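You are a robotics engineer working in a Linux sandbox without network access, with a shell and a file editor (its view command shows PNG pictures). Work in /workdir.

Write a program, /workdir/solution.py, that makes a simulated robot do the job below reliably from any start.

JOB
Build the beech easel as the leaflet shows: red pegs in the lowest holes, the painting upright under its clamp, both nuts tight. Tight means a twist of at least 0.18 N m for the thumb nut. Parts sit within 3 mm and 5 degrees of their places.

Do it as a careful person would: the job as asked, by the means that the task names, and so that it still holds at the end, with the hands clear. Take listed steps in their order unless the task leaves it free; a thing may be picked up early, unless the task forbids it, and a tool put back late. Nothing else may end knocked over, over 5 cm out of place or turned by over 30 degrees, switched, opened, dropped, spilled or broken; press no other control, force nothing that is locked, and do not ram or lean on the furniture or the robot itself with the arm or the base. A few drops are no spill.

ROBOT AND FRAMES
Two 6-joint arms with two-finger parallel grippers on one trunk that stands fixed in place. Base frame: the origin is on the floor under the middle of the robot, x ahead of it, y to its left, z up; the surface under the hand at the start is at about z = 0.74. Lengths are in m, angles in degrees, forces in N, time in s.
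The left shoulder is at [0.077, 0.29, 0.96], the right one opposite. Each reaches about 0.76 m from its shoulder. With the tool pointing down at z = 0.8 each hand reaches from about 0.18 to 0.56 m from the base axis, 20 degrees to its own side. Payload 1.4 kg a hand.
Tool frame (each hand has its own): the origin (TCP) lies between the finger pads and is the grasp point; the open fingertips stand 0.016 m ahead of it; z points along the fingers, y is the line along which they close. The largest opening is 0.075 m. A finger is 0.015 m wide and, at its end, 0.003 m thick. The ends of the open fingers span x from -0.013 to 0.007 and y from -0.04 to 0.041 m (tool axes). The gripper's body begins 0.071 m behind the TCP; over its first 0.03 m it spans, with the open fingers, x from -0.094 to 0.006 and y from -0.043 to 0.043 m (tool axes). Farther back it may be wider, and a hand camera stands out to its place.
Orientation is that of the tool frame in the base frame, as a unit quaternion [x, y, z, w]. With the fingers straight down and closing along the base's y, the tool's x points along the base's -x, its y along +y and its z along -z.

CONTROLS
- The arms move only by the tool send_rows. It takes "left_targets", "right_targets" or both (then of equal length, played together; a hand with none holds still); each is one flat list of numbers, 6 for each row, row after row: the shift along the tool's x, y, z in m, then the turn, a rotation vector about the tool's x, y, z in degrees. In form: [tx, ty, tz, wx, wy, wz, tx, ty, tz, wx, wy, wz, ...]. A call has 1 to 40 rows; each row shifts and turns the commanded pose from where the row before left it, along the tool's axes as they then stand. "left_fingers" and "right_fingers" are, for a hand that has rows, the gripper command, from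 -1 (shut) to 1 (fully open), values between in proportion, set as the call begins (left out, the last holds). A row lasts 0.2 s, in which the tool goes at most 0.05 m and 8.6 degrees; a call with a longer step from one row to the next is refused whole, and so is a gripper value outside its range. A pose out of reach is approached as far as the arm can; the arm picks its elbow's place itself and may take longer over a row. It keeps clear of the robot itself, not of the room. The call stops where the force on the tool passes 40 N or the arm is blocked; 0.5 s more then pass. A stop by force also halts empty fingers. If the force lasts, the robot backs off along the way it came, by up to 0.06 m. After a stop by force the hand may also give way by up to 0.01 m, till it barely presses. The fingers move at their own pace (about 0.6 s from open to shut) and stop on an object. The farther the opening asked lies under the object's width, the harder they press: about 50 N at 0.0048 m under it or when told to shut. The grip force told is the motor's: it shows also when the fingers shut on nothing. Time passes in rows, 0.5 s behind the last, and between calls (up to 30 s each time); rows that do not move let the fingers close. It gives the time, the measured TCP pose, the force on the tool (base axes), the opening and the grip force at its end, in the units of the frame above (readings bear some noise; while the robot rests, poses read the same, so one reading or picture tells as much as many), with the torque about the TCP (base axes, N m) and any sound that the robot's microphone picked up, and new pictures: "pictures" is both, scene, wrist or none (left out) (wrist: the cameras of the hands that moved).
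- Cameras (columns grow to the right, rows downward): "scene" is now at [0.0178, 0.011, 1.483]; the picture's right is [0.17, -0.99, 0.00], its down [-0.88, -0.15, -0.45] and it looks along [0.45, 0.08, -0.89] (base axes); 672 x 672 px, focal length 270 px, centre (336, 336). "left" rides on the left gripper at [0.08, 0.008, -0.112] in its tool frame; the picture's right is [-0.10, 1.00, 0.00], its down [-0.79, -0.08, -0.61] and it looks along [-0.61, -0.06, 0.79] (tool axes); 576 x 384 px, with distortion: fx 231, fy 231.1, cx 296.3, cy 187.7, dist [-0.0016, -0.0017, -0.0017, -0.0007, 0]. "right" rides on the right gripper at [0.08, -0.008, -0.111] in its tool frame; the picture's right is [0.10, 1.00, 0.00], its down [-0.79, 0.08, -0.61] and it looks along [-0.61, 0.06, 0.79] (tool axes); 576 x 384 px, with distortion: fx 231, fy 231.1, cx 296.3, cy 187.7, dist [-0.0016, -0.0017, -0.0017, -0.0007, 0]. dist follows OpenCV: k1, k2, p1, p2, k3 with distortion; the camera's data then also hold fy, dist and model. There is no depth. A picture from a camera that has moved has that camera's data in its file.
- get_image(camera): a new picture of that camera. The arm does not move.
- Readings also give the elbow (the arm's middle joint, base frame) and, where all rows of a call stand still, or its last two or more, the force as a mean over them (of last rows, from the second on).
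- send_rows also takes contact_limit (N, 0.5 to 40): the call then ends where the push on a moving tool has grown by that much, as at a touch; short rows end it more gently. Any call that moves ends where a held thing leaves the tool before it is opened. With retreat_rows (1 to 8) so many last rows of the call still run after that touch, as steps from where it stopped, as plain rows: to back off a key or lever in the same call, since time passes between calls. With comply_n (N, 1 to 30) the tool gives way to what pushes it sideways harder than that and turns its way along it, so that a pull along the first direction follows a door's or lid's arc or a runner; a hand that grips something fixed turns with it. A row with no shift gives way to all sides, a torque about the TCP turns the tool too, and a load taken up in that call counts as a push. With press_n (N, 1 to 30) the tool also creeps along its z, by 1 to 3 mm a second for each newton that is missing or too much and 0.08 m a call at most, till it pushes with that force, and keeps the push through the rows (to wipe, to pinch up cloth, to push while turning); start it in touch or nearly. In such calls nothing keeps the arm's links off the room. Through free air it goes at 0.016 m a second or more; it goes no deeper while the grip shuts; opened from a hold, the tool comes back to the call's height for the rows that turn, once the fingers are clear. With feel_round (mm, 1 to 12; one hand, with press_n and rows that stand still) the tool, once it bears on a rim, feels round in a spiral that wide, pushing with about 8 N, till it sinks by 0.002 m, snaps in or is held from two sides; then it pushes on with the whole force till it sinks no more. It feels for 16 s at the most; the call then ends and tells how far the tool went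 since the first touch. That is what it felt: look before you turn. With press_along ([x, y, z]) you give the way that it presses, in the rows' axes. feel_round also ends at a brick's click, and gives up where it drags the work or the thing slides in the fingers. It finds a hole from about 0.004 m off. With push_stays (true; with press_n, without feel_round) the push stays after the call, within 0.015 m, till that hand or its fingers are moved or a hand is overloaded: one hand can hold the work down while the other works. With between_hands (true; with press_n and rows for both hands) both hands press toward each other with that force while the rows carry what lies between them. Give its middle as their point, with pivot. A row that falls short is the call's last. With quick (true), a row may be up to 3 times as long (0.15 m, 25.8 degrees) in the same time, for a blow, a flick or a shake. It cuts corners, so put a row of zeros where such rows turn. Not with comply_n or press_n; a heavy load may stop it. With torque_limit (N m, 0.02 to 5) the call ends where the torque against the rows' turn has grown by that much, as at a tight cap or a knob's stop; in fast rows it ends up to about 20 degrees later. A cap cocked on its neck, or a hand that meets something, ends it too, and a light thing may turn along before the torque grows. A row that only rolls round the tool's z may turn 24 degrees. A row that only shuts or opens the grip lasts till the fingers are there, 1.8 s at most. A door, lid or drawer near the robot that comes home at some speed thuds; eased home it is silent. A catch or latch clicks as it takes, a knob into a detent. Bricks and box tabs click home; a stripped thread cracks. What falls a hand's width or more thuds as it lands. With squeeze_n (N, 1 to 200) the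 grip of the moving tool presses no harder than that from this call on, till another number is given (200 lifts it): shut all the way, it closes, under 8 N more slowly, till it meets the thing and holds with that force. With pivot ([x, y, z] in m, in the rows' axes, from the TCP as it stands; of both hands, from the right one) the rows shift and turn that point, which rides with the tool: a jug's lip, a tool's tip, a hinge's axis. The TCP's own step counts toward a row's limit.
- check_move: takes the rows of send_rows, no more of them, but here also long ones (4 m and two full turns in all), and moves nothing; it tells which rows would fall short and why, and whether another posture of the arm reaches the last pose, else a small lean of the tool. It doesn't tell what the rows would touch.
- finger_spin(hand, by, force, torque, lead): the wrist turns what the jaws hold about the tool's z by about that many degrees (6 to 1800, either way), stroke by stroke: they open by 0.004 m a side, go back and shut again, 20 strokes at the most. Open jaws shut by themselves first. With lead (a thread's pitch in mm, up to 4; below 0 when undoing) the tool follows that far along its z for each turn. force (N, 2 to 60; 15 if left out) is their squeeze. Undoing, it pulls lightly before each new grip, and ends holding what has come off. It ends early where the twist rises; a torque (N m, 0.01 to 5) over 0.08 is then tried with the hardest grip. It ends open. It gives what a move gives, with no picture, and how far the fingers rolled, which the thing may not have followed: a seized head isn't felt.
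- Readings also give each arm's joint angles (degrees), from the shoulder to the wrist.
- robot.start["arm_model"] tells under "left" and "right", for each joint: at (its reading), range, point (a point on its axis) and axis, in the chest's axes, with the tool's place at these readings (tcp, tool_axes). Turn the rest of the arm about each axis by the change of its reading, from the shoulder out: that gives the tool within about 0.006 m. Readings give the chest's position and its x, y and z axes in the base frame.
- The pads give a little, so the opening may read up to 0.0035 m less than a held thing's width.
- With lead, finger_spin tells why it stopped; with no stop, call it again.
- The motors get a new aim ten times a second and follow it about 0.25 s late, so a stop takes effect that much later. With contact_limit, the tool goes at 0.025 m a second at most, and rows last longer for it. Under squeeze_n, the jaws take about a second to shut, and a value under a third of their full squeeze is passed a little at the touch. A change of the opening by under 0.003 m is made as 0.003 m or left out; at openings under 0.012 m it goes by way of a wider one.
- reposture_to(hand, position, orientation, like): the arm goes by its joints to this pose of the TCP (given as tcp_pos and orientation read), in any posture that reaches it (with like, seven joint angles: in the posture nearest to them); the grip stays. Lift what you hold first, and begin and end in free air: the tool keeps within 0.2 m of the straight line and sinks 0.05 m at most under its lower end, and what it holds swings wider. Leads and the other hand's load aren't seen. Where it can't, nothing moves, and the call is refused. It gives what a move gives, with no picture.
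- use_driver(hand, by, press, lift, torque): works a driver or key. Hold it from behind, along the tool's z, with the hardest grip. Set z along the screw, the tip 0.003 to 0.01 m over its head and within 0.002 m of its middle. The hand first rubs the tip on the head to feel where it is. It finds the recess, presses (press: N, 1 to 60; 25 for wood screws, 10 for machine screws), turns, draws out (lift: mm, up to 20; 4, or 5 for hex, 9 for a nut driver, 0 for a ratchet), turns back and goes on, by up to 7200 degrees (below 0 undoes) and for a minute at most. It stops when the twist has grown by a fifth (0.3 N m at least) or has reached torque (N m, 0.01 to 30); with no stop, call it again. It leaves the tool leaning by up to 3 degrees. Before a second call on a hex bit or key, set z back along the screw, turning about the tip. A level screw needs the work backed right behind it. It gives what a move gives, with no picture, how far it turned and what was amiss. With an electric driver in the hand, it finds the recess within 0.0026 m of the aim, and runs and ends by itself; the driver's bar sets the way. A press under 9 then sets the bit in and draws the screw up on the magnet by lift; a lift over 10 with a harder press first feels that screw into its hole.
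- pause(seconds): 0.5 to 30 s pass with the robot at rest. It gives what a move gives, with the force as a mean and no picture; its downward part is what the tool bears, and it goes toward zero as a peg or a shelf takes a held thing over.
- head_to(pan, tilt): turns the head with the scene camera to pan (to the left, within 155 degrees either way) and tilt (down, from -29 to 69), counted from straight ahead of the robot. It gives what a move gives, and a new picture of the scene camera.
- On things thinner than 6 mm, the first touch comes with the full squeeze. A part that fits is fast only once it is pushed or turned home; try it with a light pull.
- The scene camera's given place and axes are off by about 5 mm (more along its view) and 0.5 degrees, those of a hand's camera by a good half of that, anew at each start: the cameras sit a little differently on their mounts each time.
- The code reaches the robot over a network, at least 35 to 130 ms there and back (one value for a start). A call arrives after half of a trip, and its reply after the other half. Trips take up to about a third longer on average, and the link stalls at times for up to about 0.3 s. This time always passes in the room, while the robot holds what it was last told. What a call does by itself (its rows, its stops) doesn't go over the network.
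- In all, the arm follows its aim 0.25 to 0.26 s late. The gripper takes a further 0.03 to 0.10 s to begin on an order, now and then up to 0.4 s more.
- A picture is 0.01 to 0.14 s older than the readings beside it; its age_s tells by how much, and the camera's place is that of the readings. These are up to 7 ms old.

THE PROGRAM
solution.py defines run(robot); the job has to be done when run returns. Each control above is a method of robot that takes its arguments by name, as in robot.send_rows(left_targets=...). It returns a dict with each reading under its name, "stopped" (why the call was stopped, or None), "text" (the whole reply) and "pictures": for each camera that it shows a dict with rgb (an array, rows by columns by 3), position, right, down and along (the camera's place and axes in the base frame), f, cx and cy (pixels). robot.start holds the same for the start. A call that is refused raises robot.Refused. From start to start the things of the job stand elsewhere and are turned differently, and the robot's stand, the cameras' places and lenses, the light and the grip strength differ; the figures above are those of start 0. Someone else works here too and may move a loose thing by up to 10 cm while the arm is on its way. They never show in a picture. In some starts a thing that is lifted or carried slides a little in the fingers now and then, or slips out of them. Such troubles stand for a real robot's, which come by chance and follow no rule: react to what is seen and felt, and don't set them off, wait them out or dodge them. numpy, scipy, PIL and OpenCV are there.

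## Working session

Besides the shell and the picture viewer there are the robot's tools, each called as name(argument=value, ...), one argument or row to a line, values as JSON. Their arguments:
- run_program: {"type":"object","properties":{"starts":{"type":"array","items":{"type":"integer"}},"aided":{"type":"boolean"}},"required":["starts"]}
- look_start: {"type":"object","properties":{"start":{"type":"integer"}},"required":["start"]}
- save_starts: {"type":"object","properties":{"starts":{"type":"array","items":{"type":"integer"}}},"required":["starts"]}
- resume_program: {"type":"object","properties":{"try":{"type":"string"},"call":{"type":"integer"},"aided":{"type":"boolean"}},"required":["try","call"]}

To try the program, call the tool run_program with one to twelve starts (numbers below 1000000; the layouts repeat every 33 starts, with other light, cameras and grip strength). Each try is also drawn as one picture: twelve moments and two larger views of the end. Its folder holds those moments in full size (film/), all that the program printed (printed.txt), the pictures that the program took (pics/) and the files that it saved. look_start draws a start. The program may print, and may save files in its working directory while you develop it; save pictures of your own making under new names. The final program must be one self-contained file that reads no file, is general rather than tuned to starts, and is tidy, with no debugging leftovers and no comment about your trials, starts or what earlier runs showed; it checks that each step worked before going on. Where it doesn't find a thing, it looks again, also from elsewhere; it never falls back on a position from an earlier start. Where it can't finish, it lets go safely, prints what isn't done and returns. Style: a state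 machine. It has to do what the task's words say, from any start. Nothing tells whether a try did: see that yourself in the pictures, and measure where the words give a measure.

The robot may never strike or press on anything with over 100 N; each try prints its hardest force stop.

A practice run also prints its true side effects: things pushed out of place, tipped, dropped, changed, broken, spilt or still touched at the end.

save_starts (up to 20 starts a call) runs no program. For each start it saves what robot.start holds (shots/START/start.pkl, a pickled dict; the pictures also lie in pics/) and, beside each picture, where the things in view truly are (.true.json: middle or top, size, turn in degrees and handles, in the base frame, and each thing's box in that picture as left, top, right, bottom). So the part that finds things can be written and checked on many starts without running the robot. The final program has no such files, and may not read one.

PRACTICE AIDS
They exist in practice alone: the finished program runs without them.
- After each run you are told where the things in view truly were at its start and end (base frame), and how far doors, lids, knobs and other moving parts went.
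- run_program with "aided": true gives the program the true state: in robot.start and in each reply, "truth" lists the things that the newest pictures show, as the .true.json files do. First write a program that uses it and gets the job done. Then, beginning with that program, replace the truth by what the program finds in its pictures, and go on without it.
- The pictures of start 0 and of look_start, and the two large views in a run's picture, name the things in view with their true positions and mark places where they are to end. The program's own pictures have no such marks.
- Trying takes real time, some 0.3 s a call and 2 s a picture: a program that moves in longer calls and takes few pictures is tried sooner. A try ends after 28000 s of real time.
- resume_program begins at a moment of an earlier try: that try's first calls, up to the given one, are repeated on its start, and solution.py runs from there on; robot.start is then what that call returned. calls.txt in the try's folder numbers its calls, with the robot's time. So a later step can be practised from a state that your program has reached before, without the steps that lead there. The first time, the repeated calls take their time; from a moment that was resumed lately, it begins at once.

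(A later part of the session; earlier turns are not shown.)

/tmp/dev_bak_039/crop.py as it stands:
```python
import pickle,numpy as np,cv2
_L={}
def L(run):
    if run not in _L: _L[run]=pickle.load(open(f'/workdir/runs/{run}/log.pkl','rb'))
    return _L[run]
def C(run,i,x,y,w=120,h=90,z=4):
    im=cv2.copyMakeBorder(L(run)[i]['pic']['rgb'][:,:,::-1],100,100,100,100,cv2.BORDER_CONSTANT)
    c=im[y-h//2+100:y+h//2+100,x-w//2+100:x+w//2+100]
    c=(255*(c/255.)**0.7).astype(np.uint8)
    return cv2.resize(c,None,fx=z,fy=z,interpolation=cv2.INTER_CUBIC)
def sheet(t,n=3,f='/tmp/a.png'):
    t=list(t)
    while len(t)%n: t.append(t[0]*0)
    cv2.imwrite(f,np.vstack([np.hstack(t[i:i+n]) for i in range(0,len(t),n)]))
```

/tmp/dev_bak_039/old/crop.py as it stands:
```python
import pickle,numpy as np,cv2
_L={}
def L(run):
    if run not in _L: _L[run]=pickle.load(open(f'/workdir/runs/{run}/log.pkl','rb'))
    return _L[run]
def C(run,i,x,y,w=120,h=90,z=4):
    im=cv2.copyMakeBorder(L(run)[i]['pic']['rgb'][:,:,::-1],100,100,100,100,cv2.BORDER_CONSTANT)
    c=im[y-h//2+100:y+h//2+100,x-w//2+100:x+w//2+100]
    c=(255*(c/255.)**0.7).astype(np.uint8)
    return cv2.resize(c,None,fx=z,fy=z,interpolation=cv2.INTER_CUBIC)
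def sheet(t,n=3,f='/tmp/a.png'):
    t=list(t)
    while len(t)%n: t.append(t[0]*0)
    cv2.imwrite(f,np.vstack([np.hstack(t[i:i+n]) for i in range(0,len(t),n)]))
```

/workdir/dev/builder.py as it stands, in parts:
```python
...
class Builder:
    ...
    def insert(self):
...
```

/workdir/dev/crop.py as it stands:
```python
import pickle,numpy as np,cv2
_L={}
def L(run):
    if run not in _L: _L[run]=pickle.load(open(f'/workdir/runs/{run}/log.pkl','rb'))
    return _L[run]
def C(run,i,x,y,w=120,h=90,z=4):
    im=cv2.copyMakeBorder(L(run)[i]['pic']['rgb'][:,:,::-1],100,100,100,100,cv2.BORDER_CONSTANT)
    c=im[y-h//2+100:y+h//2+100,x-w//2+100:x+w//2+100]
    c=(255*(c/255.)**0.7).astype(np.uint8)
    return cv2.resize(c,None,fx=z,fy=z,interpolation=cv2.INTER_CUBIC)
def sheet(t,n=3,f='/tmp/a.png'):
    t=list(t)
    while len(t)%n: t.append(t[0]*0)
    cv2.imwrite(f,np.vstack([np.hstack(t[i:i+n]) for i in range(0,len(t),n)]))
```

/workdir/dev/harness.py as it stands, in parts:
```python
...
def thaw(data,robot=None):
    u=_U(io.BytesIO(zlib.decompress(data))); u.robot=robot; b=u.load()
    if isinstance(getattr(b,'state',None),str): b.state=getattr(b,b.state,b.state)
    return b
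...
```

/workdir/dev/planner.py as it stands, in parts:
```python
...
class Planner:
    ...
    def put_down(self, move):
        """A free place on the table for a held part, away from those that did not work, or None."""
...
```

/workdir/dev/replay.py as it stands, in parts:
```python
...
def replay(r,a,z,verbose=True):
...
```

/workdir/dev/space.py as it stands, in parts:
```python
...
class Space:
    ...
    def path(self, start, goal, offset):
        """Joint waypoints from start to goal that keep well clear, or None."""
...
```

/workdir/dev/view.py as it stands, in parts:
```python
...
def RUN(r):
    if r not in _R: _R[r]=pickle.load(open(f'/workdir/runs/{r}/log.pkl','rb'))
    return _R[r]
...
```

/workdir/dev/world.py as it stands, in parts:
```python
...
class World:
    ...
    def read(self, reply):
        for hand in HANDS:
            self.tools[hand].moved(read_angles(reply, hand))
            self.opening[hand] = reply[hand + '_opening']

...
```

```bash
cd /workdir; cat dev/planner.py; cat dev/harness.py
```

```text
# ---------------------------------------------------------------- what to move next, and how

@dataclass
class Move:
    """One part taken by one hand and put in a seat (target in the easel's frame) or on the table.

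    The closing fingers turn the part by `swing`. A part that is out of reach is raked nearer instead.
    """
    cost: float
    part: Part
    hand: str
    grasp: Grasps
    slack: tuple
    swing: np.ndarray
    target: np.ndarray
    seat: int = None
    raked: bool = False
    origin: np.ndarray = None
    watched: bool = False
    misses: int = 0
    retakes: int = 0
    turned: float = 0.0
    loaded: int = 0
    tight: bool = False
    tried: list = field(default_factory=list)
    shunned: list = field(default_factory=list)


def cheapest(moves):
    return min(filter(None, moves), key=lambda move: move.cost, default=None)


def parked(hand):
    side = SIDE[hand]
    return ik(hand, at(SHOULDER[hand] * [1, 1, 0]) @ rz(70 * side) @ shift(0.24, 0, 1.0) @ DOWN)


def lookouts(hand):
    """Joint angles from which a hand's camera sees a good piece of the table."""
    poses = [at(SHOULDER[hand] * [1, 1, 0]) @ rz(azimuth * SIDE[hand]) @ shift(radius, 0, 0.92) @ ry(pitch) @ DOWN
             for radius, pitch in ((0.27, 8), (0.42, -5)) for azimuth in (-45, -15, 15, 40)]
    return ik(hand, np.array(poses))


def best_few(cost, count, within=3.0):
    """Some of the cheap options, the cheapest first."""
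    order = np.argsort(cost)[:(cost < cost.min(initial=1e6) + within).sum()]
    return order[np.unique((np.linspace(0, 1, count) ** 2 * (len(order) - 1)).astype(int))] if len(order) else order


class Planner:
    FOOTPRINT = np.array([[[-100, 100], [-14, 14], [0, 60]], [[-85, 85], [-123, 30], [0, 60]],
                          [[-26, 26], [-169, -123], [0, 60]]]) * MM
    SLACKS = np.array([0.028, 0.016, 0.009])
    ELBOW_ROOM = 0.03
    LIFT = 0.035
    DETOUR, DEAD_END = 1.5, 30.0

    def __init__(self, world):
        self.world, self.site, self.failed = world, None, []

    def easel(self):
        return self.site if self.world.sill.seat is None else self.world.sill.pose()

    def offset(self, hand):
        return self.world.tools[hand].offset()

    def loose(self, kind=None):
        return [part for part in self.world.parts if part.loose() and kind in (None, part.kind)]

    def open_seats(self, kind):
        taken = [part.seat for part in self.world.parts if part.kind is kind]
        return [seat for seat in range(len(kind.seats)) if seat not in taken]

    def obstacles(self, without=()):
        obstacles = Obstacles()
        obstacles.boxes += self.world.furniture.boxes
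        for part in self.world.parts:
            if part.found and part not in without and not isinstance(part.parent, Tool):
                obstacles.add_part(part.kind, part.pose(), part)
        return obstacles

    def obstacles_then(self, kind, without=()):
        """The obstacles as they will be when it is the turn of a kind of part."""
        earlier = ORDER[:ORDER.index(kind)]
        obstacles = self.obstacles([part for part in self.loose() if part.kind in earlier] + list(without))
        for other in earlier:
            for seat in self.open_seats(other):
                obstacles.add_part(other, self.easel() @ other.seats[seat])
        return obstacles

    def room(self, hand, poses, width, obstacles, slacks=SLACKS):
        """The cost of the room that arm and hand have along some ways (n, k, 4, 4), and the best opening."""
        q, other = ik(hand, poses), whole_arm(OTHER[hand], parked(OTHER[hand]))
        cost = np.full((len(slacks), len(poses)), np.inf)
        for k, w in itertools.product(range(len(slacks)), np.unique(width)):
            which = (width == w) & (cost.min(0) > 0.3 * k)
            if which.any():
                space = Space(hand, min(w + slacks[k], FULL_OPENING), obstacles, other=other)
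                room = space.clearance(q[which].reshape(-1, 6), 2.0).reshape(which.sum(), -1).min(1)
                cost[k, which] = room_cost(room) + 0.3 * k
        return cost.min(0), slacks[cost.argmin(0)]

    def ways(self, T, grasps):
        """The tool's poses on the way to a part on the table, at it, and lifted."""
        grip = T @ grasps.poses
        return np.stack([grip @ shift(z=-grasps.overlap - 0.012), grip, shift(z=self.LIFT) @ grip], -3)

    def swings(self, part, grasps):
        """The turns (in its frame) that a part may make as it is gripped, with their costs: none first, then some."""
        kind, T = part.kind, part.pose()
        if kind.round:
            yield kind.spins[:, None] @ np.tile(SAME, (len(grasps.cost), 1, 1)), 0.0
            return
        others, balls = self.obstacles([part]), part_balls(kind, 0.02)
        for angles in ([0], [-10, 10], [-20, 20], [-35, 35])[:4 if kind.name == 'peg' else 3]:
            poses = about((T @ grasps.poses)[:, :3, 3], rz(np.array(angles))[:, None]) @ T
            room = others.clearance(carried(poses.reshape(-1, 4, 4), balls)).reshape(poses.shape[:2]) if any(angles) else FAR
            yield inv(T) @ poses, np.where(room > 0.003, angles[-1] / 4, np.inf)

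    def picks(self, part, hand, obstacles):
        """For each grasp of a loose part: its cost, the opening, and how the part swings."""
        T = part.pose()
        grasps = grasps_of(part.kind.name, upward_axis(T))
        for swings, cost in self.swings(part, grasps):
            ways = self.ways(T @ swings, grasps)
            cost, slack = cost + reach_cost(hand, ways, self.offset(hand)), np.zeros(ways.shape[:2])
            which = np.isfinite(cost)
            if which.any():
                room, slack[which] = self.room(hand, ways[which][:, :2], grasps.width[np.nonzero(which)[1]], obstacles)
                cost[which] += room
            for failed_hand, tool in self.failed:
                distance, angle = gap(ways[:, :, 1], tool)
                cost += 2.0 * ((failed_hand == hand) & (distance < 0.015) & (angle < 12))
            if np.isfinite(cost).any():
                break
        best = cost.argmin(0), np.arange(len(grasps.cost))
        return cost[best], slack[best], swings[best]

    def arm_cost(self, kind, seat, hand, easel, poses):
        """How hard it is for an arm to follow the ways (n, k, 4, 4) of some fittings, and one of the routes."""
        ways, offset = easel @ poses, self.offset(hand)
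        tilted = np.min([reach_cost(hand, easel @ (moves @ poses[:, 2:3]), offset) for moves in tilts_of(kind.name, seat)], 0)
        if kind.name == 'nut':
            tilted = np.minimum(tilted, 3)
        return np.maximum(reach_cost(hand, ways, offset), tilted) + span_cost(hand, ways[..., 2, :, :]) * (kind.entry > 0)

    def fits(self, kind, up, seat, hand, obstacles, count=200):
        """The fittings that an arm can do where the easel is, with their costs."""
        fittings, easel = fittings_of(kind.name, up, seat, hand), self.easel()
        cost = fittings.cost + self.arm_cost(kind, seat, hand, easel, fittings.poses)
        room, order = np.full(len(cost), np.inf), np.argsort(cost)[:np.isfinite(cost).sum()]
        for first in range(0, len(order), count):
            which = order[first:first + count]
            width = grasps_of(kind.name, up).width[fittings.grasp[which]]
            room[which] = self.room(hand, easel @ fittings.poses[which], width, obstacles, self.SLACKS[1:])[0]
            if np.isfinite(room).any() or first > 200:
                break
        return fittings, cost + room

    # -------- where the easel is built

    def choose_site(self):
        """Finds where the easel is best built: every seat within easy reach, few loose parts in the way."""
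        x, y, yaw = [a.ravel() for a in np.meshgrid(np.arange(0.25, 0.56, 0.01), np.arange(-0.42, 0.43, 0.02),
                                                    np.arange(0, 360, 10.0))]
        sites = shift(x, y, TABLE_Z) @ rz(yaw) @ shift(y=-POSTS_Y * MM)
        outline = apply(sites, np.vstack([corners(box.ravel()) for box in self.FOOTPRINT]))
        sites = sites[self.world.table_room(outline).min(1) > 0.018]
        fetch = {(kind, hand): self.fetch_cost(kind, hand) for kind in ORDER for hand in HANDS}
        cost = sum(np.minimum(*[self.rough_cost(kind, seat, hand, sites) + fetch[kind, hand] for hand in HANDS])
                   for kind in ORDER for seat in range(len(kind.seats)))
        sites, cost = sites[np.argsort(cost)[:1500]], np.sort(cost)[:1500]
        area = Obstacles().add(SAME, self.FOOTPRINT)
        crowding = sum(0.4 * (area.clearance(carried(inv(sites) @ part.pose(), part_balls(part.kind, 0.03))) < self.ELBOW_ROOM)
                       for part in self.world.parts[1:])
        rated = []
        for k in np.argsort(cost + crowding):
            if all(np.dot(gap(sites[k], site), [30, 0.06]) > 1 for _, site in rated):
                self.site = sites[k]
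                rated.append(((self.site_cost(fetch) + cost[k]) / 2 + crowding[k], self.site))
            if np.isfinite([total for total, _ in rated]).sum() > 5 or len(rated) > 60:
                break
        total, site = min(rated, key=lambda rating: rating[0], default=(np.inf, None))
        self.site = site if np.isfinite(total) else None
        return self.site is not None

    def fetch_cost(self, kind, hand):
        """The cost of having the other hand pass on those parts of a kind that lie too far off."""
        far = [self.picks(part, hand, self.obstacles(self.loose()))[0].min() > 3 for part in self.loose(kind)]
        return np.mean(far) * (4.0 if kind is self.world.sill.kind else 0.5)

    def rough_cost(self, kind, seat, hand, sites):
        """The cost of reaching a seat at many sites, from a table by distance and turn as seen from the shoulder."""
        fittings, shoulder = fittings_of(kind.name, upward_axis(kind.rest), seat, hand), SHOULDER[hand] * [1, 1, 0]
        some = best_few(fittings.cost, 40, 5.0)
        grid = (at(shoulder) @ shift(np.arange(0.16, 0.67, 0.02)[:, None], 0, TABLE_Z) @ rz(np.arange(-180, 181, 10.0))
                @ shift(y=-POSTS_Y * MM))
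        table = (self.arm_cost(kind, seat, hand, grid[:, :, None, None], fittings.poses[some]) + fittings.cost[some]).min(2)
        posts = apply(sites, Y * POSTS_Y * MM) - shoulder
        cells = (norm(posts[:, :2]) - 0.16) / 0.02, (heading(sites[:, :3, 0]) - heading(posts) + 180) % 360 / 10
        return map_coordinates(np.minimum(table, 20), cells, order=1, cval=20)

    def site_cost(self, fetch):
        total = 0.0
        for kind in sorted(ORDER, key=lambda kind: kind.name not in ('peg', 'ledge', 'upright')):
            obstacles = self.obstacles_then(kind, self.loose())
            for seat in range(len(kind.seats)) if np.isfinite(total) else ():
                total += min(self.fits(kind, upward_axis(kind.rest), seat, hand, obstacles, 25)[1].min(initial=np.inf)
                             + fetch[kind, hand] for hand in HANDS)
        return total

    # -------- where the free hand looks on from

    def vantage(self, hand, points, busy, blind):
        """Joint angles from which a hand's camera sees some points well, and from another side than the other does.

        Along `blind`, if that is a direction, the other camera tells nothing.
        """
        world = self.world
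        azimuth, elevation, away, roll = [a.ravel() for a in np.meshgrid(
            np.arange(0, 360, 12.0), (12, 24, 36, 50), (0.17, 0.2, 0.24, 0.29, 0.35, 0.42), (-70, -35, 0, 35, 70))]
        eyes = at(points.mean(0)) @ rz(azimuth) @ rx(90 + elevation) @ shift(z=-away) @ rz(roll) @ rx(-18)
        q = ik(hand, eyes @ inv(world.cameras[hand].local()))
        keep = joint_margin(q - self.offset(hand)) > 5
        q, eyes = q[keep], eyes[keep, :3, 3]
        things = [thing[:2] for thing in world.scenery()]

        def sharpness(eye):
            sight = points - eye
            clear = cast(things, eye, unit(sight))[0] > norm(sight) - 0.002
            on_way = eye + sight[:, None] * np.linspace(0, 1, 12)[:, None]
            clear &= Space.apart(np.pad(on_way, ((0, 0), (0, 0), (0, 1))), limbs) > 0.01
            across = np.eye(3) - 0.98 * unit(sight)[:, :, None] * unit(sight)[:, None]
            return across * (np.where(clear, 1, 0.15) / np.square(norm(sight)))[:, None, None]

        limbs = arm_balls(link_frames(OTHER[hand], world.tools[OTHER[hand]].angles()))
        sighted = np.eye(3) - 0.95 * np.outer(blind, blind)
        first = sighted @ sharpness(world.cameras[OTHER[hand]].pose()[:3, 3]) @ sighted
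        free = Space(hand, world.opening[hand], self.obstacles(), other=busy).clearance(q) > 0.022
        doubt = [np.trace(np.linalg.inv(first + sharpness(eye)), axis1=1, axis2=2).sum()
                 * (1 + (norm(eye - world.cameras[hand].pose()[:3, 3]) < 0.06)) for eye in eyes[free]]
        return q[free][np.argmin(doubt)] if doubt else None

    # -------- the next move

    def next_move(self, kind):
        """The next move toward filling a seat of this kind, or None."""
        for part in filter(self.intrudes, self.loose()):
            move = self.aside(part) or self.unblock(part)
            if move:
                return move
        parts = self.loose(kind)
        ideal, balls = min((self.ideal(part) for part in parts), key=lambda option: option[0])
        direct = cheapest(map(self.direct, parts))
        if direct and direct.cost < ideal + 2 * self.DETOUR:
            return direct
        move = cheapest([direct] + [self.aside(part) for part in parts])
        if not move or move.cost > ideal + 4 * self.DETOUR:
            cleared = self.clear(balls, parts)
            move = cleared or (move if move and move.cost < self.DEAD_END else cheapest(map(self.unblock, parts)) or move)
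        return move

    def intrudes(self, part):
        """Whether a loose part lies where the easel is to stand, or so near that it could not be taken later."""
        balls = carried(part.pose()[None], part_balls(part.kind))
        if part is self.world.sill or not self.open_seats(KINDS['upright']):
            return False
        if Obstacles().add(self.easel(), self.FOOTPRINT).clearance(balls)[0] < self.ELBOW_ROOM - 0.01:
            return True
        if Obstacles().add(self.easel(), self.FOOTPRINT + [-0.06, 0.06]).clearance(balls)[0] >= FAR:
            return False
        now, later = self.obstacles([p for p in self.loose() if p is not part]), self.obstacles_then(part.kind, [p for p in self.loose() if p is not part])
        return (all(self.picks(part, hand, later)[0].min() > 4 for hand in HANDS)
                and any(self.picks(part, hand, now)[0].min() < 2.5 for hand in HANDS))

    def ideal(self, part):
        """The least cost of fitting a part if no loose part were in the way, and the room that this takes."""
        kind, up, best = part.kind, upward_axis(part.pose()), (np.inf, None)
        for hand, seat in itertools.product(HANDS, self.open_seats(kind)):
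            fittings, cost = self.fits(kind, up, seat, hand, self.obstacles(self.loose()), 25)
< truncated lines 283-335 >
...avoid[:, 2] < TABLE_Z + kind.shape.hi[2] + 0.04]
            low = np.vstack([low[::len(low) // 150 + 1], avoid[:1]])
            keep[keep] = Obstacles().add_part(kind, SAME).clearance(carried(inv(places[keep]), low)) > 0.02
        return places[keep], np.square(np.maximum(0.038 - room[keep], 0) / 0.016)

    def put_down(self, move):
        """A free place on the table for a held part, away from those that did not work, or None."""
        part, hand = move.part, move.hand
        places, crowding = self.free_places(part, upward_axis(move.origin))
        ways = self.ways(places, Grasps(inv(part.local()), 0.0, move.grasp.overlap, 0.0))
        cost = reach_cost(hand, ways, self.offset(hand)) + crowding + 5 * norm(places[:, :3, 3] - move.origin[:3, 3])
        cost += sum(5.0 * (norm(places[:, :3, 3] - T[:3, 3]) < 0.06) for T in move.shunned)
        some = np.argsort(cost)[:min(150, np.isfinite(cost).sum())]
        if len(some):
            cost = cost[some] + self.room(hand, ways[some], np.full(len(some), move.grasp.width), self.obstacles(), self.SLACKS[1:2])[0]
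            return places[some[cost.argmin()]] if np.isfinite(cost).any() else None

    def onward(self, part, places, obstacles):
        """For places on the table and each hand: some ways to take the part from there to a seat, costed by reach."""
        kind, up = part.kind, upward_axis(part.pose())
        grasps, options = grasps_of(kind.name, up), []
        spins = kind.spins[::3] if kind.round else SAME[None]
        for hand in HANDS:
            by_grasp = np.full(len(grasps.cost), np.inf)
            for seat in self.open_seats(kind):
                fittings, cost = self.fits(kind, up, seat, hand, obstacles, 80)
                np.minimum.at(by_grasp, fittings.grasp, cost)
            some = best_few(by_grasp, 12)
            if len(some):
                ways = self.ways((places[:, None] @ spins)[:, :, None], grasps[some]).reshape(len(places), -1, 3, 4, 4)
                cost = reach_cost(hand, ways, self.offset(hand)) + np.tile(by_grasp[some], len(spins))
                options.append((hand, ways, np.tile(grasps.width[some], len(spins)), cost))
        return options

    def aside(self, part, avoid=None):
        """A move to a free place on the table, costed together with the best move from there into a seat."""
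        kind, T = part.kind, part.pose()
        if part.moves >= 5:
            return None
        grasps, (places, crowding) = grasps_of(kind.name, upward_axis(T)), self.free_places(part, upward_axis(T), avoid)
        others, later, lay = self.obstacles([part]), self.obstacles_then(kind, [part]), []
        for hand in HANDS:
            pick, slack, swings = self.picks(part, hand, self.obstacles())
            some = best_few(pick + grasps.cost, 14)
            if len(some) and len(places):
                cost = reach_cost(hand, self.ways(places[:, None], grasps[some]), self.offset(hand)) + pick[some] + grasps.cost[some]
                lay.append((hand, grasps[some], slack[some], swings[some], 0.3 * cost))
        there = np.min([cost.min(1) for *_, cost in lay] + [np.full(len(places), np.inf)], 0)
        keep = np.nonzero(np.isfinite(there))[0]
        if not len(keep):
            return None
        places, there = places[keep], there[keep]
        toll = self.DETOUR * (1 + part.moves) + crowding[keep] + norm(places[:, :3, 3] - T[:3, 3])
        onward = self.onward(part, places, later)
        halfway = self.DEAD_END + 30 * norm(places[:, :2, 3] - [0.38, self.easel()[1, 3] / 2])
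        hope = toll + there + np.min([cost.min(1) for *_, cost in onward] + [halfway], 0)
        best = None
        for n, i in enumerate(np.argsort(hope)[:300]):
            if best and (best.cost < hope[i] + 0.5 or n > 40 and best.cost < self.DEAD_END):
                break
            then = halfway[i]
            for hand, ways, width, cost in onward:
                which = np.isfinite(cost[i])
                if which.any():
                    then = min(then, (cost[i, which] + self.room(hand, ways[i, which], width[which], later)[0]).min())
            for hand, chosen, slack, swings, cost in lay:
                which = np.nonzero(np.isfinite(cost[keep[i]]))[0]
                if len(which) and toll[i] + there[i] + then < (best.cost if best else np.inf):
                    room, release = self.room(hand, self.ways(places[i], chosen[which]), chosen.width[which], others, self.SLACKS[1:])
                    total = toll[i] + cost[keep[i], which] + room + then
                    k, g = total.argmin(), which[total.argmin()]
                    if np.isfinite(total[k]):
                        best = cheapest([best, Move(total[k], part, hand, chosen[g], (slack[g], release[k]), swings[g], places[i])])
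        return best

    def rake(self, part):
        """A move that lays the shut fingers over a lying part and draws it nearer, or None."""
        T, shape, moves = part.pose(), part.kind.shape, []
        flat = at(part.middle() * [1, 1, 0]) @ rz(heading(T[:3, int(abs(T[2, 0]) > 0.7)]))
        others, balls = self.obstacles([part]), part_balls(part.kind, 0.02)
        pitch, roll = [a.ravel() for a in np.meshgrid((20, 30, 38, 45, 50), (0, -60, 60, -90, 90))]
        for hand, axes, pull in itertools.product(HANDS, flat @ rz(np.arange(0, 360, 90)), (0.05, 0.09)):
            away, back = flat[:2, 3] - SHOULDER[hand][:2], at(-pull * axes[:3, 0])
            far, half, top = apply(inv(axes) @ T, corners(np.c_[shape.lo, shape.hi].ravel())).max(0)
            gain = norm(away) - norm(away + back[:2, 3])
            if gain < 0.4 * pull or top > TABLE_Z + 0.04 or part.moves >= 5:
                continue
            blocked = others.clearance(carried(line(T, back @ T, 0.01), balls)).min() < 0.003
            for reach, toll in ((far + 0.014, 0), (far + 0.006, 1), (0.0, 3))[:3 if far > 0.02 else 2]:
                tip = at(apply(axes, (reach, 0, top + 0.004))) @ rz(heading(away))
                tools = tip @ ry(-pitch) @ DOWN @ rz(roll) @ shift(z=-0.016)
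                ways = np.stack([tools @ shift(z=-0.02), shift(z=-0.008) @ tools, back @ tools], 1)
                cost = 0.3 * reach_cost(hand, ways, self.offset(hand)) + pitch / 25 + toll + 5 * blocked - 40 * gain + 0.05 / half
                which = np.nonzero(np.isfinite(cost))[0]
                if len(which):
                    cost = cost[which] + self.room(hand, ways[which], np.zeros(len(which)), others, np.zeros(1))[0]
                    grasp = Grasps(inv(T) @ tools[which[cost.argmin()]], 0.0, 0.008, 0.0)
                    moves += [Move(cost.min(), part, hand, grasp, (0, 0), SAME, back @ T, raked=True)] * int(cost.min() < np.inf)
        return cheapest(moves)

import pickle,copyreg,os,time,zlib,traceback,base64,io
np.set_printoptions(precision=2,suppress=True,linewidth=200)
def _kind(n): return KINDS[n]
class _P(pickle.Pickler):
    def persistent_id(s,o):
        if isinstance(o,Kind): return ('k',o.name)
        if isinstance(o,Proxy): return ('r',)
        if isinstance(o,dict) and 'pictures' in o: return ('n',None)
        if isinstance(o,type) and globals().get(o.__name__) is o: return ('c',o.__name__)
        if type(o).__name__=='method': return ('m',o.__name__)
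    def reducer_override(s,o):
        t=type(o)
        if globals().get(t.__name__) is t and not isinstance(o,type) and t.__module__==Kind.__module__ and hasattr(o,'__dict__'):
            return object.__new__,(t,),o.__dict__
        return NotImplemented
class _U(pickle.Unpickler):
    robot=None
    def persistent_load(s,p):
        return KINDS[p[1]] if p[0]=='k' else s.robot if p[0]=='r' else globals().get(p[1],Dev) if p[0]=='c' else p[1]
def freeze(b):
    f=io.BytesIO(); _P(f).dump(b); return zlib.compress(f.getvalue(),1)
def thaw(data,robot=None):
    u=_U(io.BytesIO(zlib.decompress(data))); u.robot=robot; b=u.load()
    if isinstance(getattr(b,'state',None),str): b.state=getattr(b,b.state,b.state)
    return b
def pack(p):
    p=dict(p); p['rgb']=cv2.imencode('.png',np.ascontiguousarray(p['rgb'][:,:,:3]))[1]; return p
def unpack(p):
    p=dict(p); p['rgb']=cv2.imdecode(p['rgb'],1); return p
WALL={}
class Proxy:
    def __init__(s,robot,n=0): s.r,s.n,s.start,s.Refused,s.log,s.last,s.truth=robot,n,robot.start,robot.Refused,[],robot.start,robot.start.get('truth')
    def __getattr__(s,name):
        def f(**kw):
            s.n+=1; t0=time.time()
            try: r=getattr(s.r,name)(**kw); k='pic' if r.get('pictures') else 'call'; WALL[k]=WALL.get(k,0)+time.time()-t0
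            except s.Refused as e:
                print('  REFUSED',name,e); raise
            if 'time_s' in r and 'left_wrist_force' in r: s.last=r
            if r.get('truth'): s.truth=r['truth']
            s.log.append((s.n,name,kw,{k:v for k,v in r.items() if k!='pictures'}))
            x=extra(r)
            if x: print('  #%d'%s.n,x)
            return r
        return f
def extra(r):
    return ' | '.join(l for l in r['text'].split('\n') if l and not l.startswith(('stops so far','time_s','left_','right_','left joints','right joints','chest','head pan','picture','truth','taken')))[:600]
def vec(t): return '%s mm %s deg'%((t[:3]*1000).round(1),np.degrees(t[3:]).round(1))
def truth_errors(w,truth):
    out=[]
    for p in w.parts:
        c=[t for t in truth if NAME.get(t['name'])==p.kind.name]
        if p.found and c:
            t=min(c,key=lambda t:norm(p.middle()-t['centre'])); d=(p.middle()-t['centre'])*1000
            out.append((p,d,t))
    return out
def rel_err(w,p,truth):
    E={q:t for q,d,t in truth_errors(w,truth)}
    if p not in E or w.sill not in E: return None
    S=w.sill.pose(); d=(E[w.sill]['yaw']-heading(S[:3,0])+90)%180-90; d=np.sign(d)*max(abs(d)-0.5,0)
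    true=(np.array(E[p]['centre'])-E[w.sill]['centre'])@(S@rz(d))[:3,:3]
    return ((p.middle()-w.sill.middle())@S[:3,:3]-true)*1000
class Dev(Builder):
    STOP=None; TROUBLES=99; MAXCALLS=900; MAXTIME=1200
    def run(self):
        R=self.arms.robot; n0,t0=R.n,time.time(); self.marks={}; LOOKS.clear(); marks={}
        try:
            while self.state:
                m=self.move
                print('#%d %.0fs %s %s'%(R.n,R.last['time_s'],self.state.__name__,'' if m is None or self.state.__name__=='choose' else '%s %s seat %s'%(m.part.kind.name,m.hand,m.seat)))
                marks[R.n,self.state.__name__]=freeze(self)
                if self.STOP and self.STOP(): break
                if R.n-n0>self.MAXCALLS or time.time()-t0>self.MAXTIME or len(marks)>1400: print('CAP'); break
                self.step()
                if self.troubles>self.TROUBLES: break
        except Exception: traceback.print_exc(file=__import__('sys').stdout)
        print('WALL %.0f cpu %.0f'%(time.time()-t0,time.process_time()),{k:int(v) for k,v in WALL.items()})
        try: self.verdict()
        except Exception: traceback.print_exc(file=__import__('sys').stdout)
        pickle.dump(dict(marks=marks,log=R.log,looks=LOOKS),open('log.pkl','wb'))
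    def look(self,reply,camera,*a,**k):
        R=self.arms.robot
        if KEEP: LOOKS.append((R.n,camera,freeze(self),pack(reply['pictures'][camera]),reply.get('truth')))
        pic=super().look(reply,camera,*a,**k); m=self.move; s=LAST[0]
        e=''
        if m and reply.get('truth'):
            E={p:d for p,d,t in truth_errors(self.world,reply['truth'])}; w=self.world
            if m.part in E and w.sill in E and w.sill.seat is not None and m.part is not w.sill: e='err %s sill %s'%(rel_err(w,m.part,reply['truth']).round(1),E[w.sill].round(0))
        print('  %s#%d'%('look' if not m or camera==m.hand else 'eye2',R.n),' '.join('%s:%.2f'%(p.kind.name[:4],v) for p,v in s.items() if v<0.4 or m and p is m.part),e)
        return pic
    def tell(self,r,late):
        h=self.move.hand; t=r[h+'_wrist_torque'][2]
        if not late or t>0.12: print('   turn #%d h=%.1f turned %.0f late %d T %.2f F %s'%(self.arms.robot.n,self.height(),self.move.turned,late,t,r[h+'_wrist_force']))
    def verdict(self):
        R=self.arms.robot; T=R.get_image(camera='scene').get('truth')
        if not T: return
        S=[t for t in T if t['name']=='easel sill']
        if not S or self.world.sill.seat is None: return
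        yaw=S[0]['yaw']; yaw+=180*(math.cos(math.radians(yaw-heading(self.world.sill.pose()[:3,0])))<0)
        E=at(np.array(S[0]['centre'])*[1,1,0]+UP*TABLE_Z)@rz(yaw); out=[]
        for t in T:
            k=KINDS.get(NAME.get(t['name']))
            if k is None or k.name=='sill': continue
            d=min((apply(inv(E),t['centre'])-apply(s,k.shape.middle) for s in k.seats),key=norm)*1000
            if norm(d)<40: out.append('%s %s%s'%(k.name[:4],','.join('%.0f'%v for v in d).replace('-0','0'),' t%d'%t['tilt'] if 1<t.get('tilt',0)<40 else ''))
        print('VERDICT',' | '.join(out))
    def note(self,easel,corner,step):
        m=self.move; R=self.arms.robot; t=np.degrees(Rotation.from_matrix((inv(easel)@m.part.pose()@inv(m.target))[:3,:3]).as_rotvec())
        f=lambda v:' '.join('%.1f'%x for x in v).replace('.0','')
        print('   #%d r%d'%(R.n,m.tried[-1]),(f(step.offset)+' / '+f(step.tilt)) if step else 'SEEN h=%.1f'%self.height(),' at',f(self.offset(easel,corner)),'/',f(t),' F',' '.join('%.0f'%x for x in easel[:3,:3].T@R.last[m.hand+'_wrist_force']))
_settle=Arms.settle
def settle(self,hand,pose,tolerance,point=None,*a,**k):
    t=self.world.tools[hand]; p=pose[:3,3] if point is None else point; out=[]; f=self.follow
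    def err(): return (tolerance@twist(SAME,inv(at(p))@pose@inv(t.pose())@at(p)))
    out.append(err()); n=self.robot.n
    def g(*a,**kk): r=f(*a,**kk); out.append(err()); return r
    self.follow=g
    try: r=_settle(self,hand,pose,tolerance,point,*a,**k)
    finally: del self.follow
    if point is None: print('  settle',' '.join('%.1f'%norm(e) for e in out),out[-1].round(1))
    return r
Arms.settle=settle
LOOKS=[]; KEEP=True
_wl=World.look
def wlook(self,picture,camera):
    s=_wl(self,picture,camera); LAST[:]=[s]; return s
World.look=wlook; LAST=[{}]
_find=Finder.find
def find(self,picture,camera):
    lost=self.lost(); r=_find(self,picture,camera)
    print('  find',camera,' '.join('%s%s'%(p.kind.name[:4],':%.2f%s'%(p.quality,'' if len(lost)>6 else '@%s up%s'%(p.middle()[:2],np.array(upward_axis(p.pose()),int))) if p.found else ':LOST') for p in lost))
    return r
Finder.find=find
RESUME=None
def launch(robot,cls):
    if RESUME:
        n,data=RESUME; b=thaw(base64.b64decode(data),Proxy(robot,n)); b.__class__=cls; b.state=getattr(b,b.state.__name__)
        b.troubles=0; b.__dict__.setdefault('route',[])
        if not hasattr(b,'finder'):
            b.finder=Finder(b.world); b.world.table=np.minimum(np.minimum(MAP[...,0]-0.245,0.7-MAP[...,0]),0.56-np.abs(MAP[...,1]))
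        for k,v in getattr(cls,'NEW',{}).items(): b.__dict__.setdefault(k,v)
    else: b=cls(Proxy(robot))
    b.run()
```

```bash
cd /workdir; cat dev/t_plan.py; cat dev/sm.py; cat dev/routes.py
```

```text
import os; os.environ['MODS']='head kin shapes parts eye belief space world grasps routes planner dbg'
from lib import *
import time,sys,lay,pickle
os.chdir('/workdir')
TAB=pickle.load(open('dev/tables.pkl','rb'))
def setup(s):
    st=pickle.load(open(f'shots/{s}/start.pkl','rb'))
    w=World(st); truth=lay.things(s); from_truth(w,truth)
    x0,x1,y0,y1=TAB[s]
    w.table=np.min([MAP[...,0]-x0,x0+0.68-MAP[...,0],MAP[...,1]-y0,y1-MAP[...,1]],0)
    lf=[t for t in truth if t['name']=='leaflet']
    c,yaw=(lf[0]['centre'],lf[0]['yaw']) if lf else ([max(x0+0.55,0.72),-0.06,0],-90)
    w.furniture.add(shift(c[0],c[1],TABLE_Z)@rz(yaw),np.array([[[-0.21,0.21],[-0.097,0.097],[0,0.09]],[[-0.21,0.21],[-0.045,0.097],[0.09,0.18]],[[-0.21,0.21],[0.007,0.097],[0.18,0.265]]]),'leaflet')
    for p in w.parts:
        if not p.found: p.lay(shift(0.3,-0.55)@resting(p.kind,upward_axis(p.kind.rest)),on_table(1,1))
    return w
def dry(s,seed=None):
    w=setup(s); P=Planner(w); t=time.time(); rng=np.random.default_rng(seed)
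    ok=P.choose_site(); ts=time.time()-t
    if not ok: print(s,'NO SITE'); return
    if seed is not None:
        for h in HANDS: w.belief.mean[w.tools[h].steady]=rng.normal(0,1,6)*np.radians([1.2,1.5,2,3,2,2])
    log=[]; T0=time.time()
    for kind in KINDS.values():
        n=0
        while P.open_seats(kind):
            t=time.time(); m=P.next_move(kind); dt=time.time()-t; n+=1
            if m is None or n>12:
                p=next(p for p in w.parts if p.kind is kind and p.loose()); seat=P.open_seats(kind)[0]
                log.append('FAIL %s%s'%(kind.name,p.middle()[:2].round(2)))
                p.fix(None,P.site@kind.seats[seat],on_table(1,1)); p.seat=seat; continue
            if m.seat is None: m.part.lay(m.target,on_table(1,1)); m.part.moves+=1; log.append('(%s%s%s)'%(m.part.kind.name[:2],m.hand[0].upper(),' rake' if m.raked else ' tw' if not m.part.kind.round and gap(m.swing,SAME)[1]>1 else ''))
            else:
                m.part.fix(None,P.easel()@m.target,on_table(1,1)); m.part.seat=m.seat; log.append('%s%s%.0f'%(kind.name[:2],m.hand[0].upper(),m.cost))
                if kind.name=='sill': w.sill.fix(None,P.site,on_table(1,1))
                if kind.name=='foot' and seed is not None:
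                    D=about(w.sill.middle(),rz(rng.normal(0,1.5)))@shift(*rng.normal(0,0.005,2))
                    for p in w.parts:
                        if p.seat is not None: p.fix(None,D@p.pose(),on_table(1,1))
            if dt>8: log[-1]+='[%.0fs]'%dt
    print(s,'site',P.site[:2,3].round(2),heading(P.site[:3,1]).round(),'%.0f+%.0fs'%(ts,time.time()-T0),len(log),' '.join(log),flush=True)
if __name__=='__main__':
    for s in sys.argv[1:]: dry(*map(int,s.split(':')))
"""sm.py RUN...: one entry per move."""
import sys,re
for r in sys.argv[1:]:
    out=[]; cur=None
    for l in open(f'/workdir/runs/{r}/printed.txt'):
        m=re.match(r'#(\d+) (\d+)s (\w+) ?(.*)',l)
        if m:
            n,t,st,rest=m.groups()
            if st=='approach':
                k=rest.split(); out.append('\n#%s %ss %s %s%s'%(n,t,k[0][:5],k[-3][0],'' if k[-1]=='None' else ' >'+k[-1]))
            elif st in('search','recover','survey','withdraw','inspect','settle_site') or st not in 'choose take lay release offer look_on align insert slide seat screw regrip tight check'.split(): out.append(' [%s#%s]'%(st,n))
            elif st in('insert','slide','seat','screw'): out.append({'insert':' i','slide':'.','seat':'S','screw':'~'}[st])
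        elif re.match(r'Trouble|VERDICT|Trace|\w+Error|CAP|Not done|Done',l) or 'heard' in l: out.append(' {'+l.strip()[:400 if l.startswith('VERD') else 90]+'}')
        elif l.startswith('  find') and len(l)<150: out.append(' ('+l.strip()[5:]+')')
    lines=''.join(out).split('\n'); s=''
    for i,l in enumerate(lines[:70]): s+=('\n' if '>' in lines[i-1] or len(lines[i-1])>40 else ' | ')+l
    print('==',r,s)


# ---------------------------------------------------------------- ways into the seats
# A tight joint is entered tilted: one corner is dipped in beside its place, slid to the wall, sunk and righted.
# Offsets from the seat are in mm and tilts are rotation vectors, both in the easel's axes.

X, Y, NIL = np.array([1.0, 0, 0]), np.array([0, 1.0, 0]), np.zeros(3)


@dataclass
class Step:
    """Where a corner is to go. Along `wall` it meets a wall on the way, which may yield with the whole easel.

    A fine step is checked by a look and set again; a dip is made by the shoulder alone, so that it stays in line.
    """
    offset: np.ndarray
    tilt: np.ndarray = (0, 0, 0)
    wall: np.ndarray = (0, 0, 0)
    tries: int = 2
    squeeze: float = None
    fine: bool = False
    dip: bool = False


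@dataclass
class Stage:
    """Steps of a corner, the first touching nothing, that are to take the part's mouths, or it alone, below a height."""
    corner: np.ndarray
    steps: list
    below: float
    alone: bool = False


def hook(rim, width, toward, tilt, depth, offset=NIL, lean=NIL):
    """The steps that hook an edge of some width into its slot: it is set on the rim and slid on till it drops in."""
    dip, roll = width * math.sin(math.radians(tilt)), np.cross(UP, toward * tilt)
    return [Step(offset - 3.5 * toward + UP * (rim + 3), lean + roll),
            Step(offset - 3.5 * toward + UP * (rim - dip - 1.5), lean + roll),
            Step(offset + 5 * toward + UP * (rim - dip - 3), lean + roll, toward),
            Step(offset + 2.5 * toward + UP * (rim - depth), lean + 0.6 * roll, toward)]


def foot_route(side):
    across = hook(28, 24, side * X, 7, 9, 5 * Y, -10 * X) + [Step((1.2 * side, 5, 17), -8 * X, tries=1)]
    along = [Step((0, 4, 15.5), -5 * X), Step((0, 3, 12), -5 * X, tries=1), Step((0, -6, 10.5), -4 * X, -Y),
             Step((0, -1, 5), tries=1)]
    return [Stage(np.array([12 * side, 38.7, 0]), across, 23.5), Stage(np.array([0, 38.7, 0]), along, 10.5)]


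def rail_route(side):
    def step(x, z, roll, **options):
        return Step((side * x, -6, z), -side * roll * Y, **options)

    corner = np.array([-43.4 * side, 0, 0])
    near = [step(-3.5, 30.5, 7.5), step(-3.5, 23, 7.5), step(5, 21.5, 7.5, wall=side * X), step(2.5, 18.5, 5.5, wall=side * X)]
    far = [step(0, 19.5, 6), step(-5, 19, 6), step(-5, 16, 1, tries=1, squeeze=10), step(7, 15, 0, tries=3),
           step(6, 13, -4, tries=1), step(0, 14, -4, tries=1)]
    back = hook(12.2, 16, Y, 10, 7.5) + [Step((0, 1.2, 3), tries=1)]
    return [Stage(corner, near, 22.8, alone=True), Stage(corner, far, 20), Stage(np.array([0, 8, 12.3]), back, 8)]


def upright_route(x, y):
    tilt = np.cross(12 * x * X + 9 * y * Y, -UP)
    steps = [Step((-2.7 * x, -3 * y, 24), tilt), Step((-2.7 * x, -3 * y, 19.7), tilt, tries=3),
             Step((3 * x, -1.5 * y, 19.7), tilt, x * X), Step((1.2 * x, 4.5 * y, 19.5), tilt, y * Y),
             Step((3 * x, 2.5 * y, 16), 0.6 * tilt, x * X + y * Y), Step((1.5 * x, 1.5 * y, 11), 0.15 * tilt, tries=1)]
    return [Stage(np.array([6 * x, 9 * y, -21]), steps, 16.5)]


def peg_route(toward, stroke):
    tilt, across = np.cross(15 * toward, Y), stroke * toward
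    steps = [Step(-across - 24 * Y, tilt, tries=4), Step(-across - 20.3 * Y, tilt),
             Step(1.2 * across - 18 * Y, tilt), Step(across - 16 * Y, 0.5 * tilt, tries=1),
             Step(0.5 * toward - 13 * Y, tries=1)]
    return [Stage(22 * Y + 3.7 * toward, steps, 18)]


def nut_route(aside):
    return [Stage(NIL, [Step(aside + 12.2 * UP, tries=4, fine=True), Step(aside + 4 * UP, dip=True)], 7.6)]


def straight_route(kind):
    way, rim = kind.way_in, kind.entry / MM
    ledges = [(rim, 14), (rim - 21.8, 9)] if kind.name in ('ledge', 'clamp') else [(rim, min(rim, 8))]
    return [Stage(kind.mouth / MM, [Step(-way * (top + 2.5), tries=4, fine=kind.name == 'painting'),
                                    Step(-way * (top - depth), tries=1)], top - 0.55 * depth) for top, depth in ledges]


HOME = {'painting': Step((0, 3.8, 0), 2 * X), 'clamp': Step((0, -1.5, 0))}


@functools.cache
def routes_of(name, seat):
    """The routes into a seat, each a list of stages."""
    signs = list(itertools.product((1, -1), repeat=2))
    if name == 'foot':
        return [foot_route(side) for side in (1, -1)]
    if name == 'dipper rail':
        return [rail_route(side) for side in (1, -1)]
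    if name == 'upright':
        return [upright_route(*sign) for sign in signs]
    if name == 'peg':
        return [peg_route(toward, stroke) for stroke in (2.2, 3.5) for toward in (UP, X, -X, -UP)]
    if name == 'nut':
        return [nut_route(aside) for aside in (NIL, NIL, *apply(rz(np.array([0, 120, 240, 60, 180, 300])), 1.2 * X))]
    return [straight_route(KINDS[name])]


def displacement(seat, corner, step):
    """The motion, in the easel's frame, from a seat to a step of a route."""
    tilt = about(apply(seat, corner * MM), twisted(np.r_[NIL, np.radians(step.tilt)]))
    return at(np.array(step.offset) * MM) @ tilt


@functools.cache
def tilts_of(name, seat):
    """For each route into a seat, the motions to those of its steps that differ in tilt; for a nut, a long stroke."""
    T = KINDS[name].seats[seat]
    if name == 'nut':
        return [about(T[:3, 3], rz(np.arange(-90, -161, -35)))]
    return [np.array(list({tuple(np.round(np.divide(step.tilt, 8))): displacement(T, stage.corner, step)
                           for stage in route[::-1] for step in stage.steps[::-1]}.values())[::-1])
            for route in routes_of(name, seat)]
```

```bash
cd /workdir; timeout 500 python3 dev/t_plan.py 5:1 2>&1 | tail -5
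cat > /tmp/pd.py <<'E'
import os,sys; sys.path.insert(0,'/workdir/dev')
os.chdir('/workdir/dev')
print(open('/workdir/dev/lib.py').read()); print(open('/workdir/dev/replay.py').read())
E
python3 /tmp/pd.py
```

```text
5 site [ 0.26 -0.13] 170.0 18+41s 24 (diL) (nuR) siR0 foR1 (foR) foR0 diR4 (upL) upR6 (upL) upR6 (peL) peR2 (peL) peL4 leR7 (paL) paR1 clR0 (heL) heR0 nuR1 nuR2 cuR1
import os
os.environ['OPENBLAS_NUM_THREADS']='1'
import os
for _f in os.environ.get('MODS','head kin shapes eye').split():
    exec(compile(open(f'/workdir/dev/{_f}.py').read(),f'/workdir/dev/{_f}.py','exec'))
np.set_printoptions(precision=3,suppress=True,linewidth=170)

"""replay.py RUN:FROM:TO ... : runs the looks of a stretch in which one part is held through the present vision."""
from view import *
def rel_err(w,p,truth):
    E={q:t for q,d,t in truth_errors(w,truth)}
    if p not in E or w.sill not in E: return None
    S=w.sill.pose(); d=(E[w.sill]['yaw']-heading(S[:3,0])+90)%180-90; d=np.sign(d)*max(abs(d)-0.5,0)
    true=(np.array(E[p]['centre'])-E[w.sill]['centre'])@(S@rz(d))[:3,:3]
    return ((p.middle()-w.sill.middle())@S[:3,:3]-true)*1000
def replay(r,a,z,verbose=True):
    L=[l for l in RUN(r)['looks'] if a<=l[0]<=z]; b=thaw(L[0][2]); w=b.world; w.__dict__.setdefault('support',{}); p=b.move.part; out=[]; before=None
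    for n,cam,st,pic,truth in L:
        o=thaw(st).world
        for h in HANDS: w.tools[h].moved(o.tools[h].readings); w.opening[h]=o.opening[h]
        var=np.diag(o.belief.covariance)[o.sill.slots[0]]
        if before is not None and var>before+(1.5*MM)**2:
            w.jolt(o.sill.nominal[:3,3]-w.sill.nominal[:3,3])
        before=min(var,(1.2*MM)**2) if cam!='scene' else before
        s=w.look(Picture(unpack(pic)),cam); e=rel_err(w,p,truth)
        if e is not None:
            out.append(e)
            if verbose: print(n,cam[0],'%.2f'%s.get(p,-1),e.round(1),end=' | ')
    print('\n',r,a,p.kind.name,'rms',np.sqrt(np.mean(np.square(out),0)).round(1),'max',np.abs(out).max(0).round(1))
    return out
if __name__=='__main__':
    for a in sys.argv[1:]:
        r,f,t=a.split(':'); replay(r,int(f),int(t))
```

```bash
cd /workdir/dev; cat view.py; cat > /tmp/pd.py <<'E'
import os,sys; sys.path.insert(0,'/workdir/dev')
os.chdir('/workdir/dev')
from view import *
R=RUN('039_start17')
for k in R['marks']:
    if k[0]==553:
        b=thaw(R['marks'][k]); b.move.shunned=[]; print(k,b.move.part.kind.name)
        import time; t=time.time(); print(b.planner.put_down(b.move),time.time()-t)
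E
python3 /tmp/pd.py
```

```text
import os; os.environ['MODS']=' '.join(m for m in 'head kin shapes parts eye belief space world finder grasps routes planner arms builder dbg harness'.split() if os.path.exists(f'/workdir/dev/{m}.py'))
from lib import *
from crop import sheet
import sys
_R={}
def RUN(r):
    if r not in _R: _R[r]=pickle.load(open(f'/workdir/runs/{r}/log.pkl','rb'))
    return _R[r]
def looked(r,n,k=0):
    n,cam,st,pic,truth=[l for l in RUN(r)['looks'] if l[0]==n][k]
    return thaw(st),cam,unpack(pic),truth
def mark(r,n): return thaw([v for k,v in RUN(r)['marks'].items() if k[0]==n][-1])
def show(r,n,z=2,box=None,k=0,raw=False):
    b,cam,pic,truth=looked(r,n,k); w=b.world; P=Picture(pic)
    if raw:
        x0,y0,x1,y1=box or (0,0,P.width,P.height)
        return cv2.resize((255*(P.rgb[y0:y1,x0:x1,::-1]/255)**0.8).astype(np.uint8),None,fx=z,fy=z,interpolation=cv2.INTER_CUBIC)
    w.look(P,cam); w.belief.covariance=w.belief.covariance*1e-6; f=w.fit(P,cam,[p for p in w.parts if p.found]); return overlay(f,z,box)
if __name__=='__main__':
    r=sys.argv[1]; raw='raw' in sys.argv; ns=[int(a) for a in sys.argv[2:] if a.isdigit()]
    zoom='zoom' in sys.argv
    sheet([show(r,n,*( (3,(180,60,420,260)) if zoom else (1.4 if len(ns)>1 else 2,None)),raw=raw) for n in ns],min(len(ns),2))
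(553, 'recover') peg
None 0.25612497329711914
```

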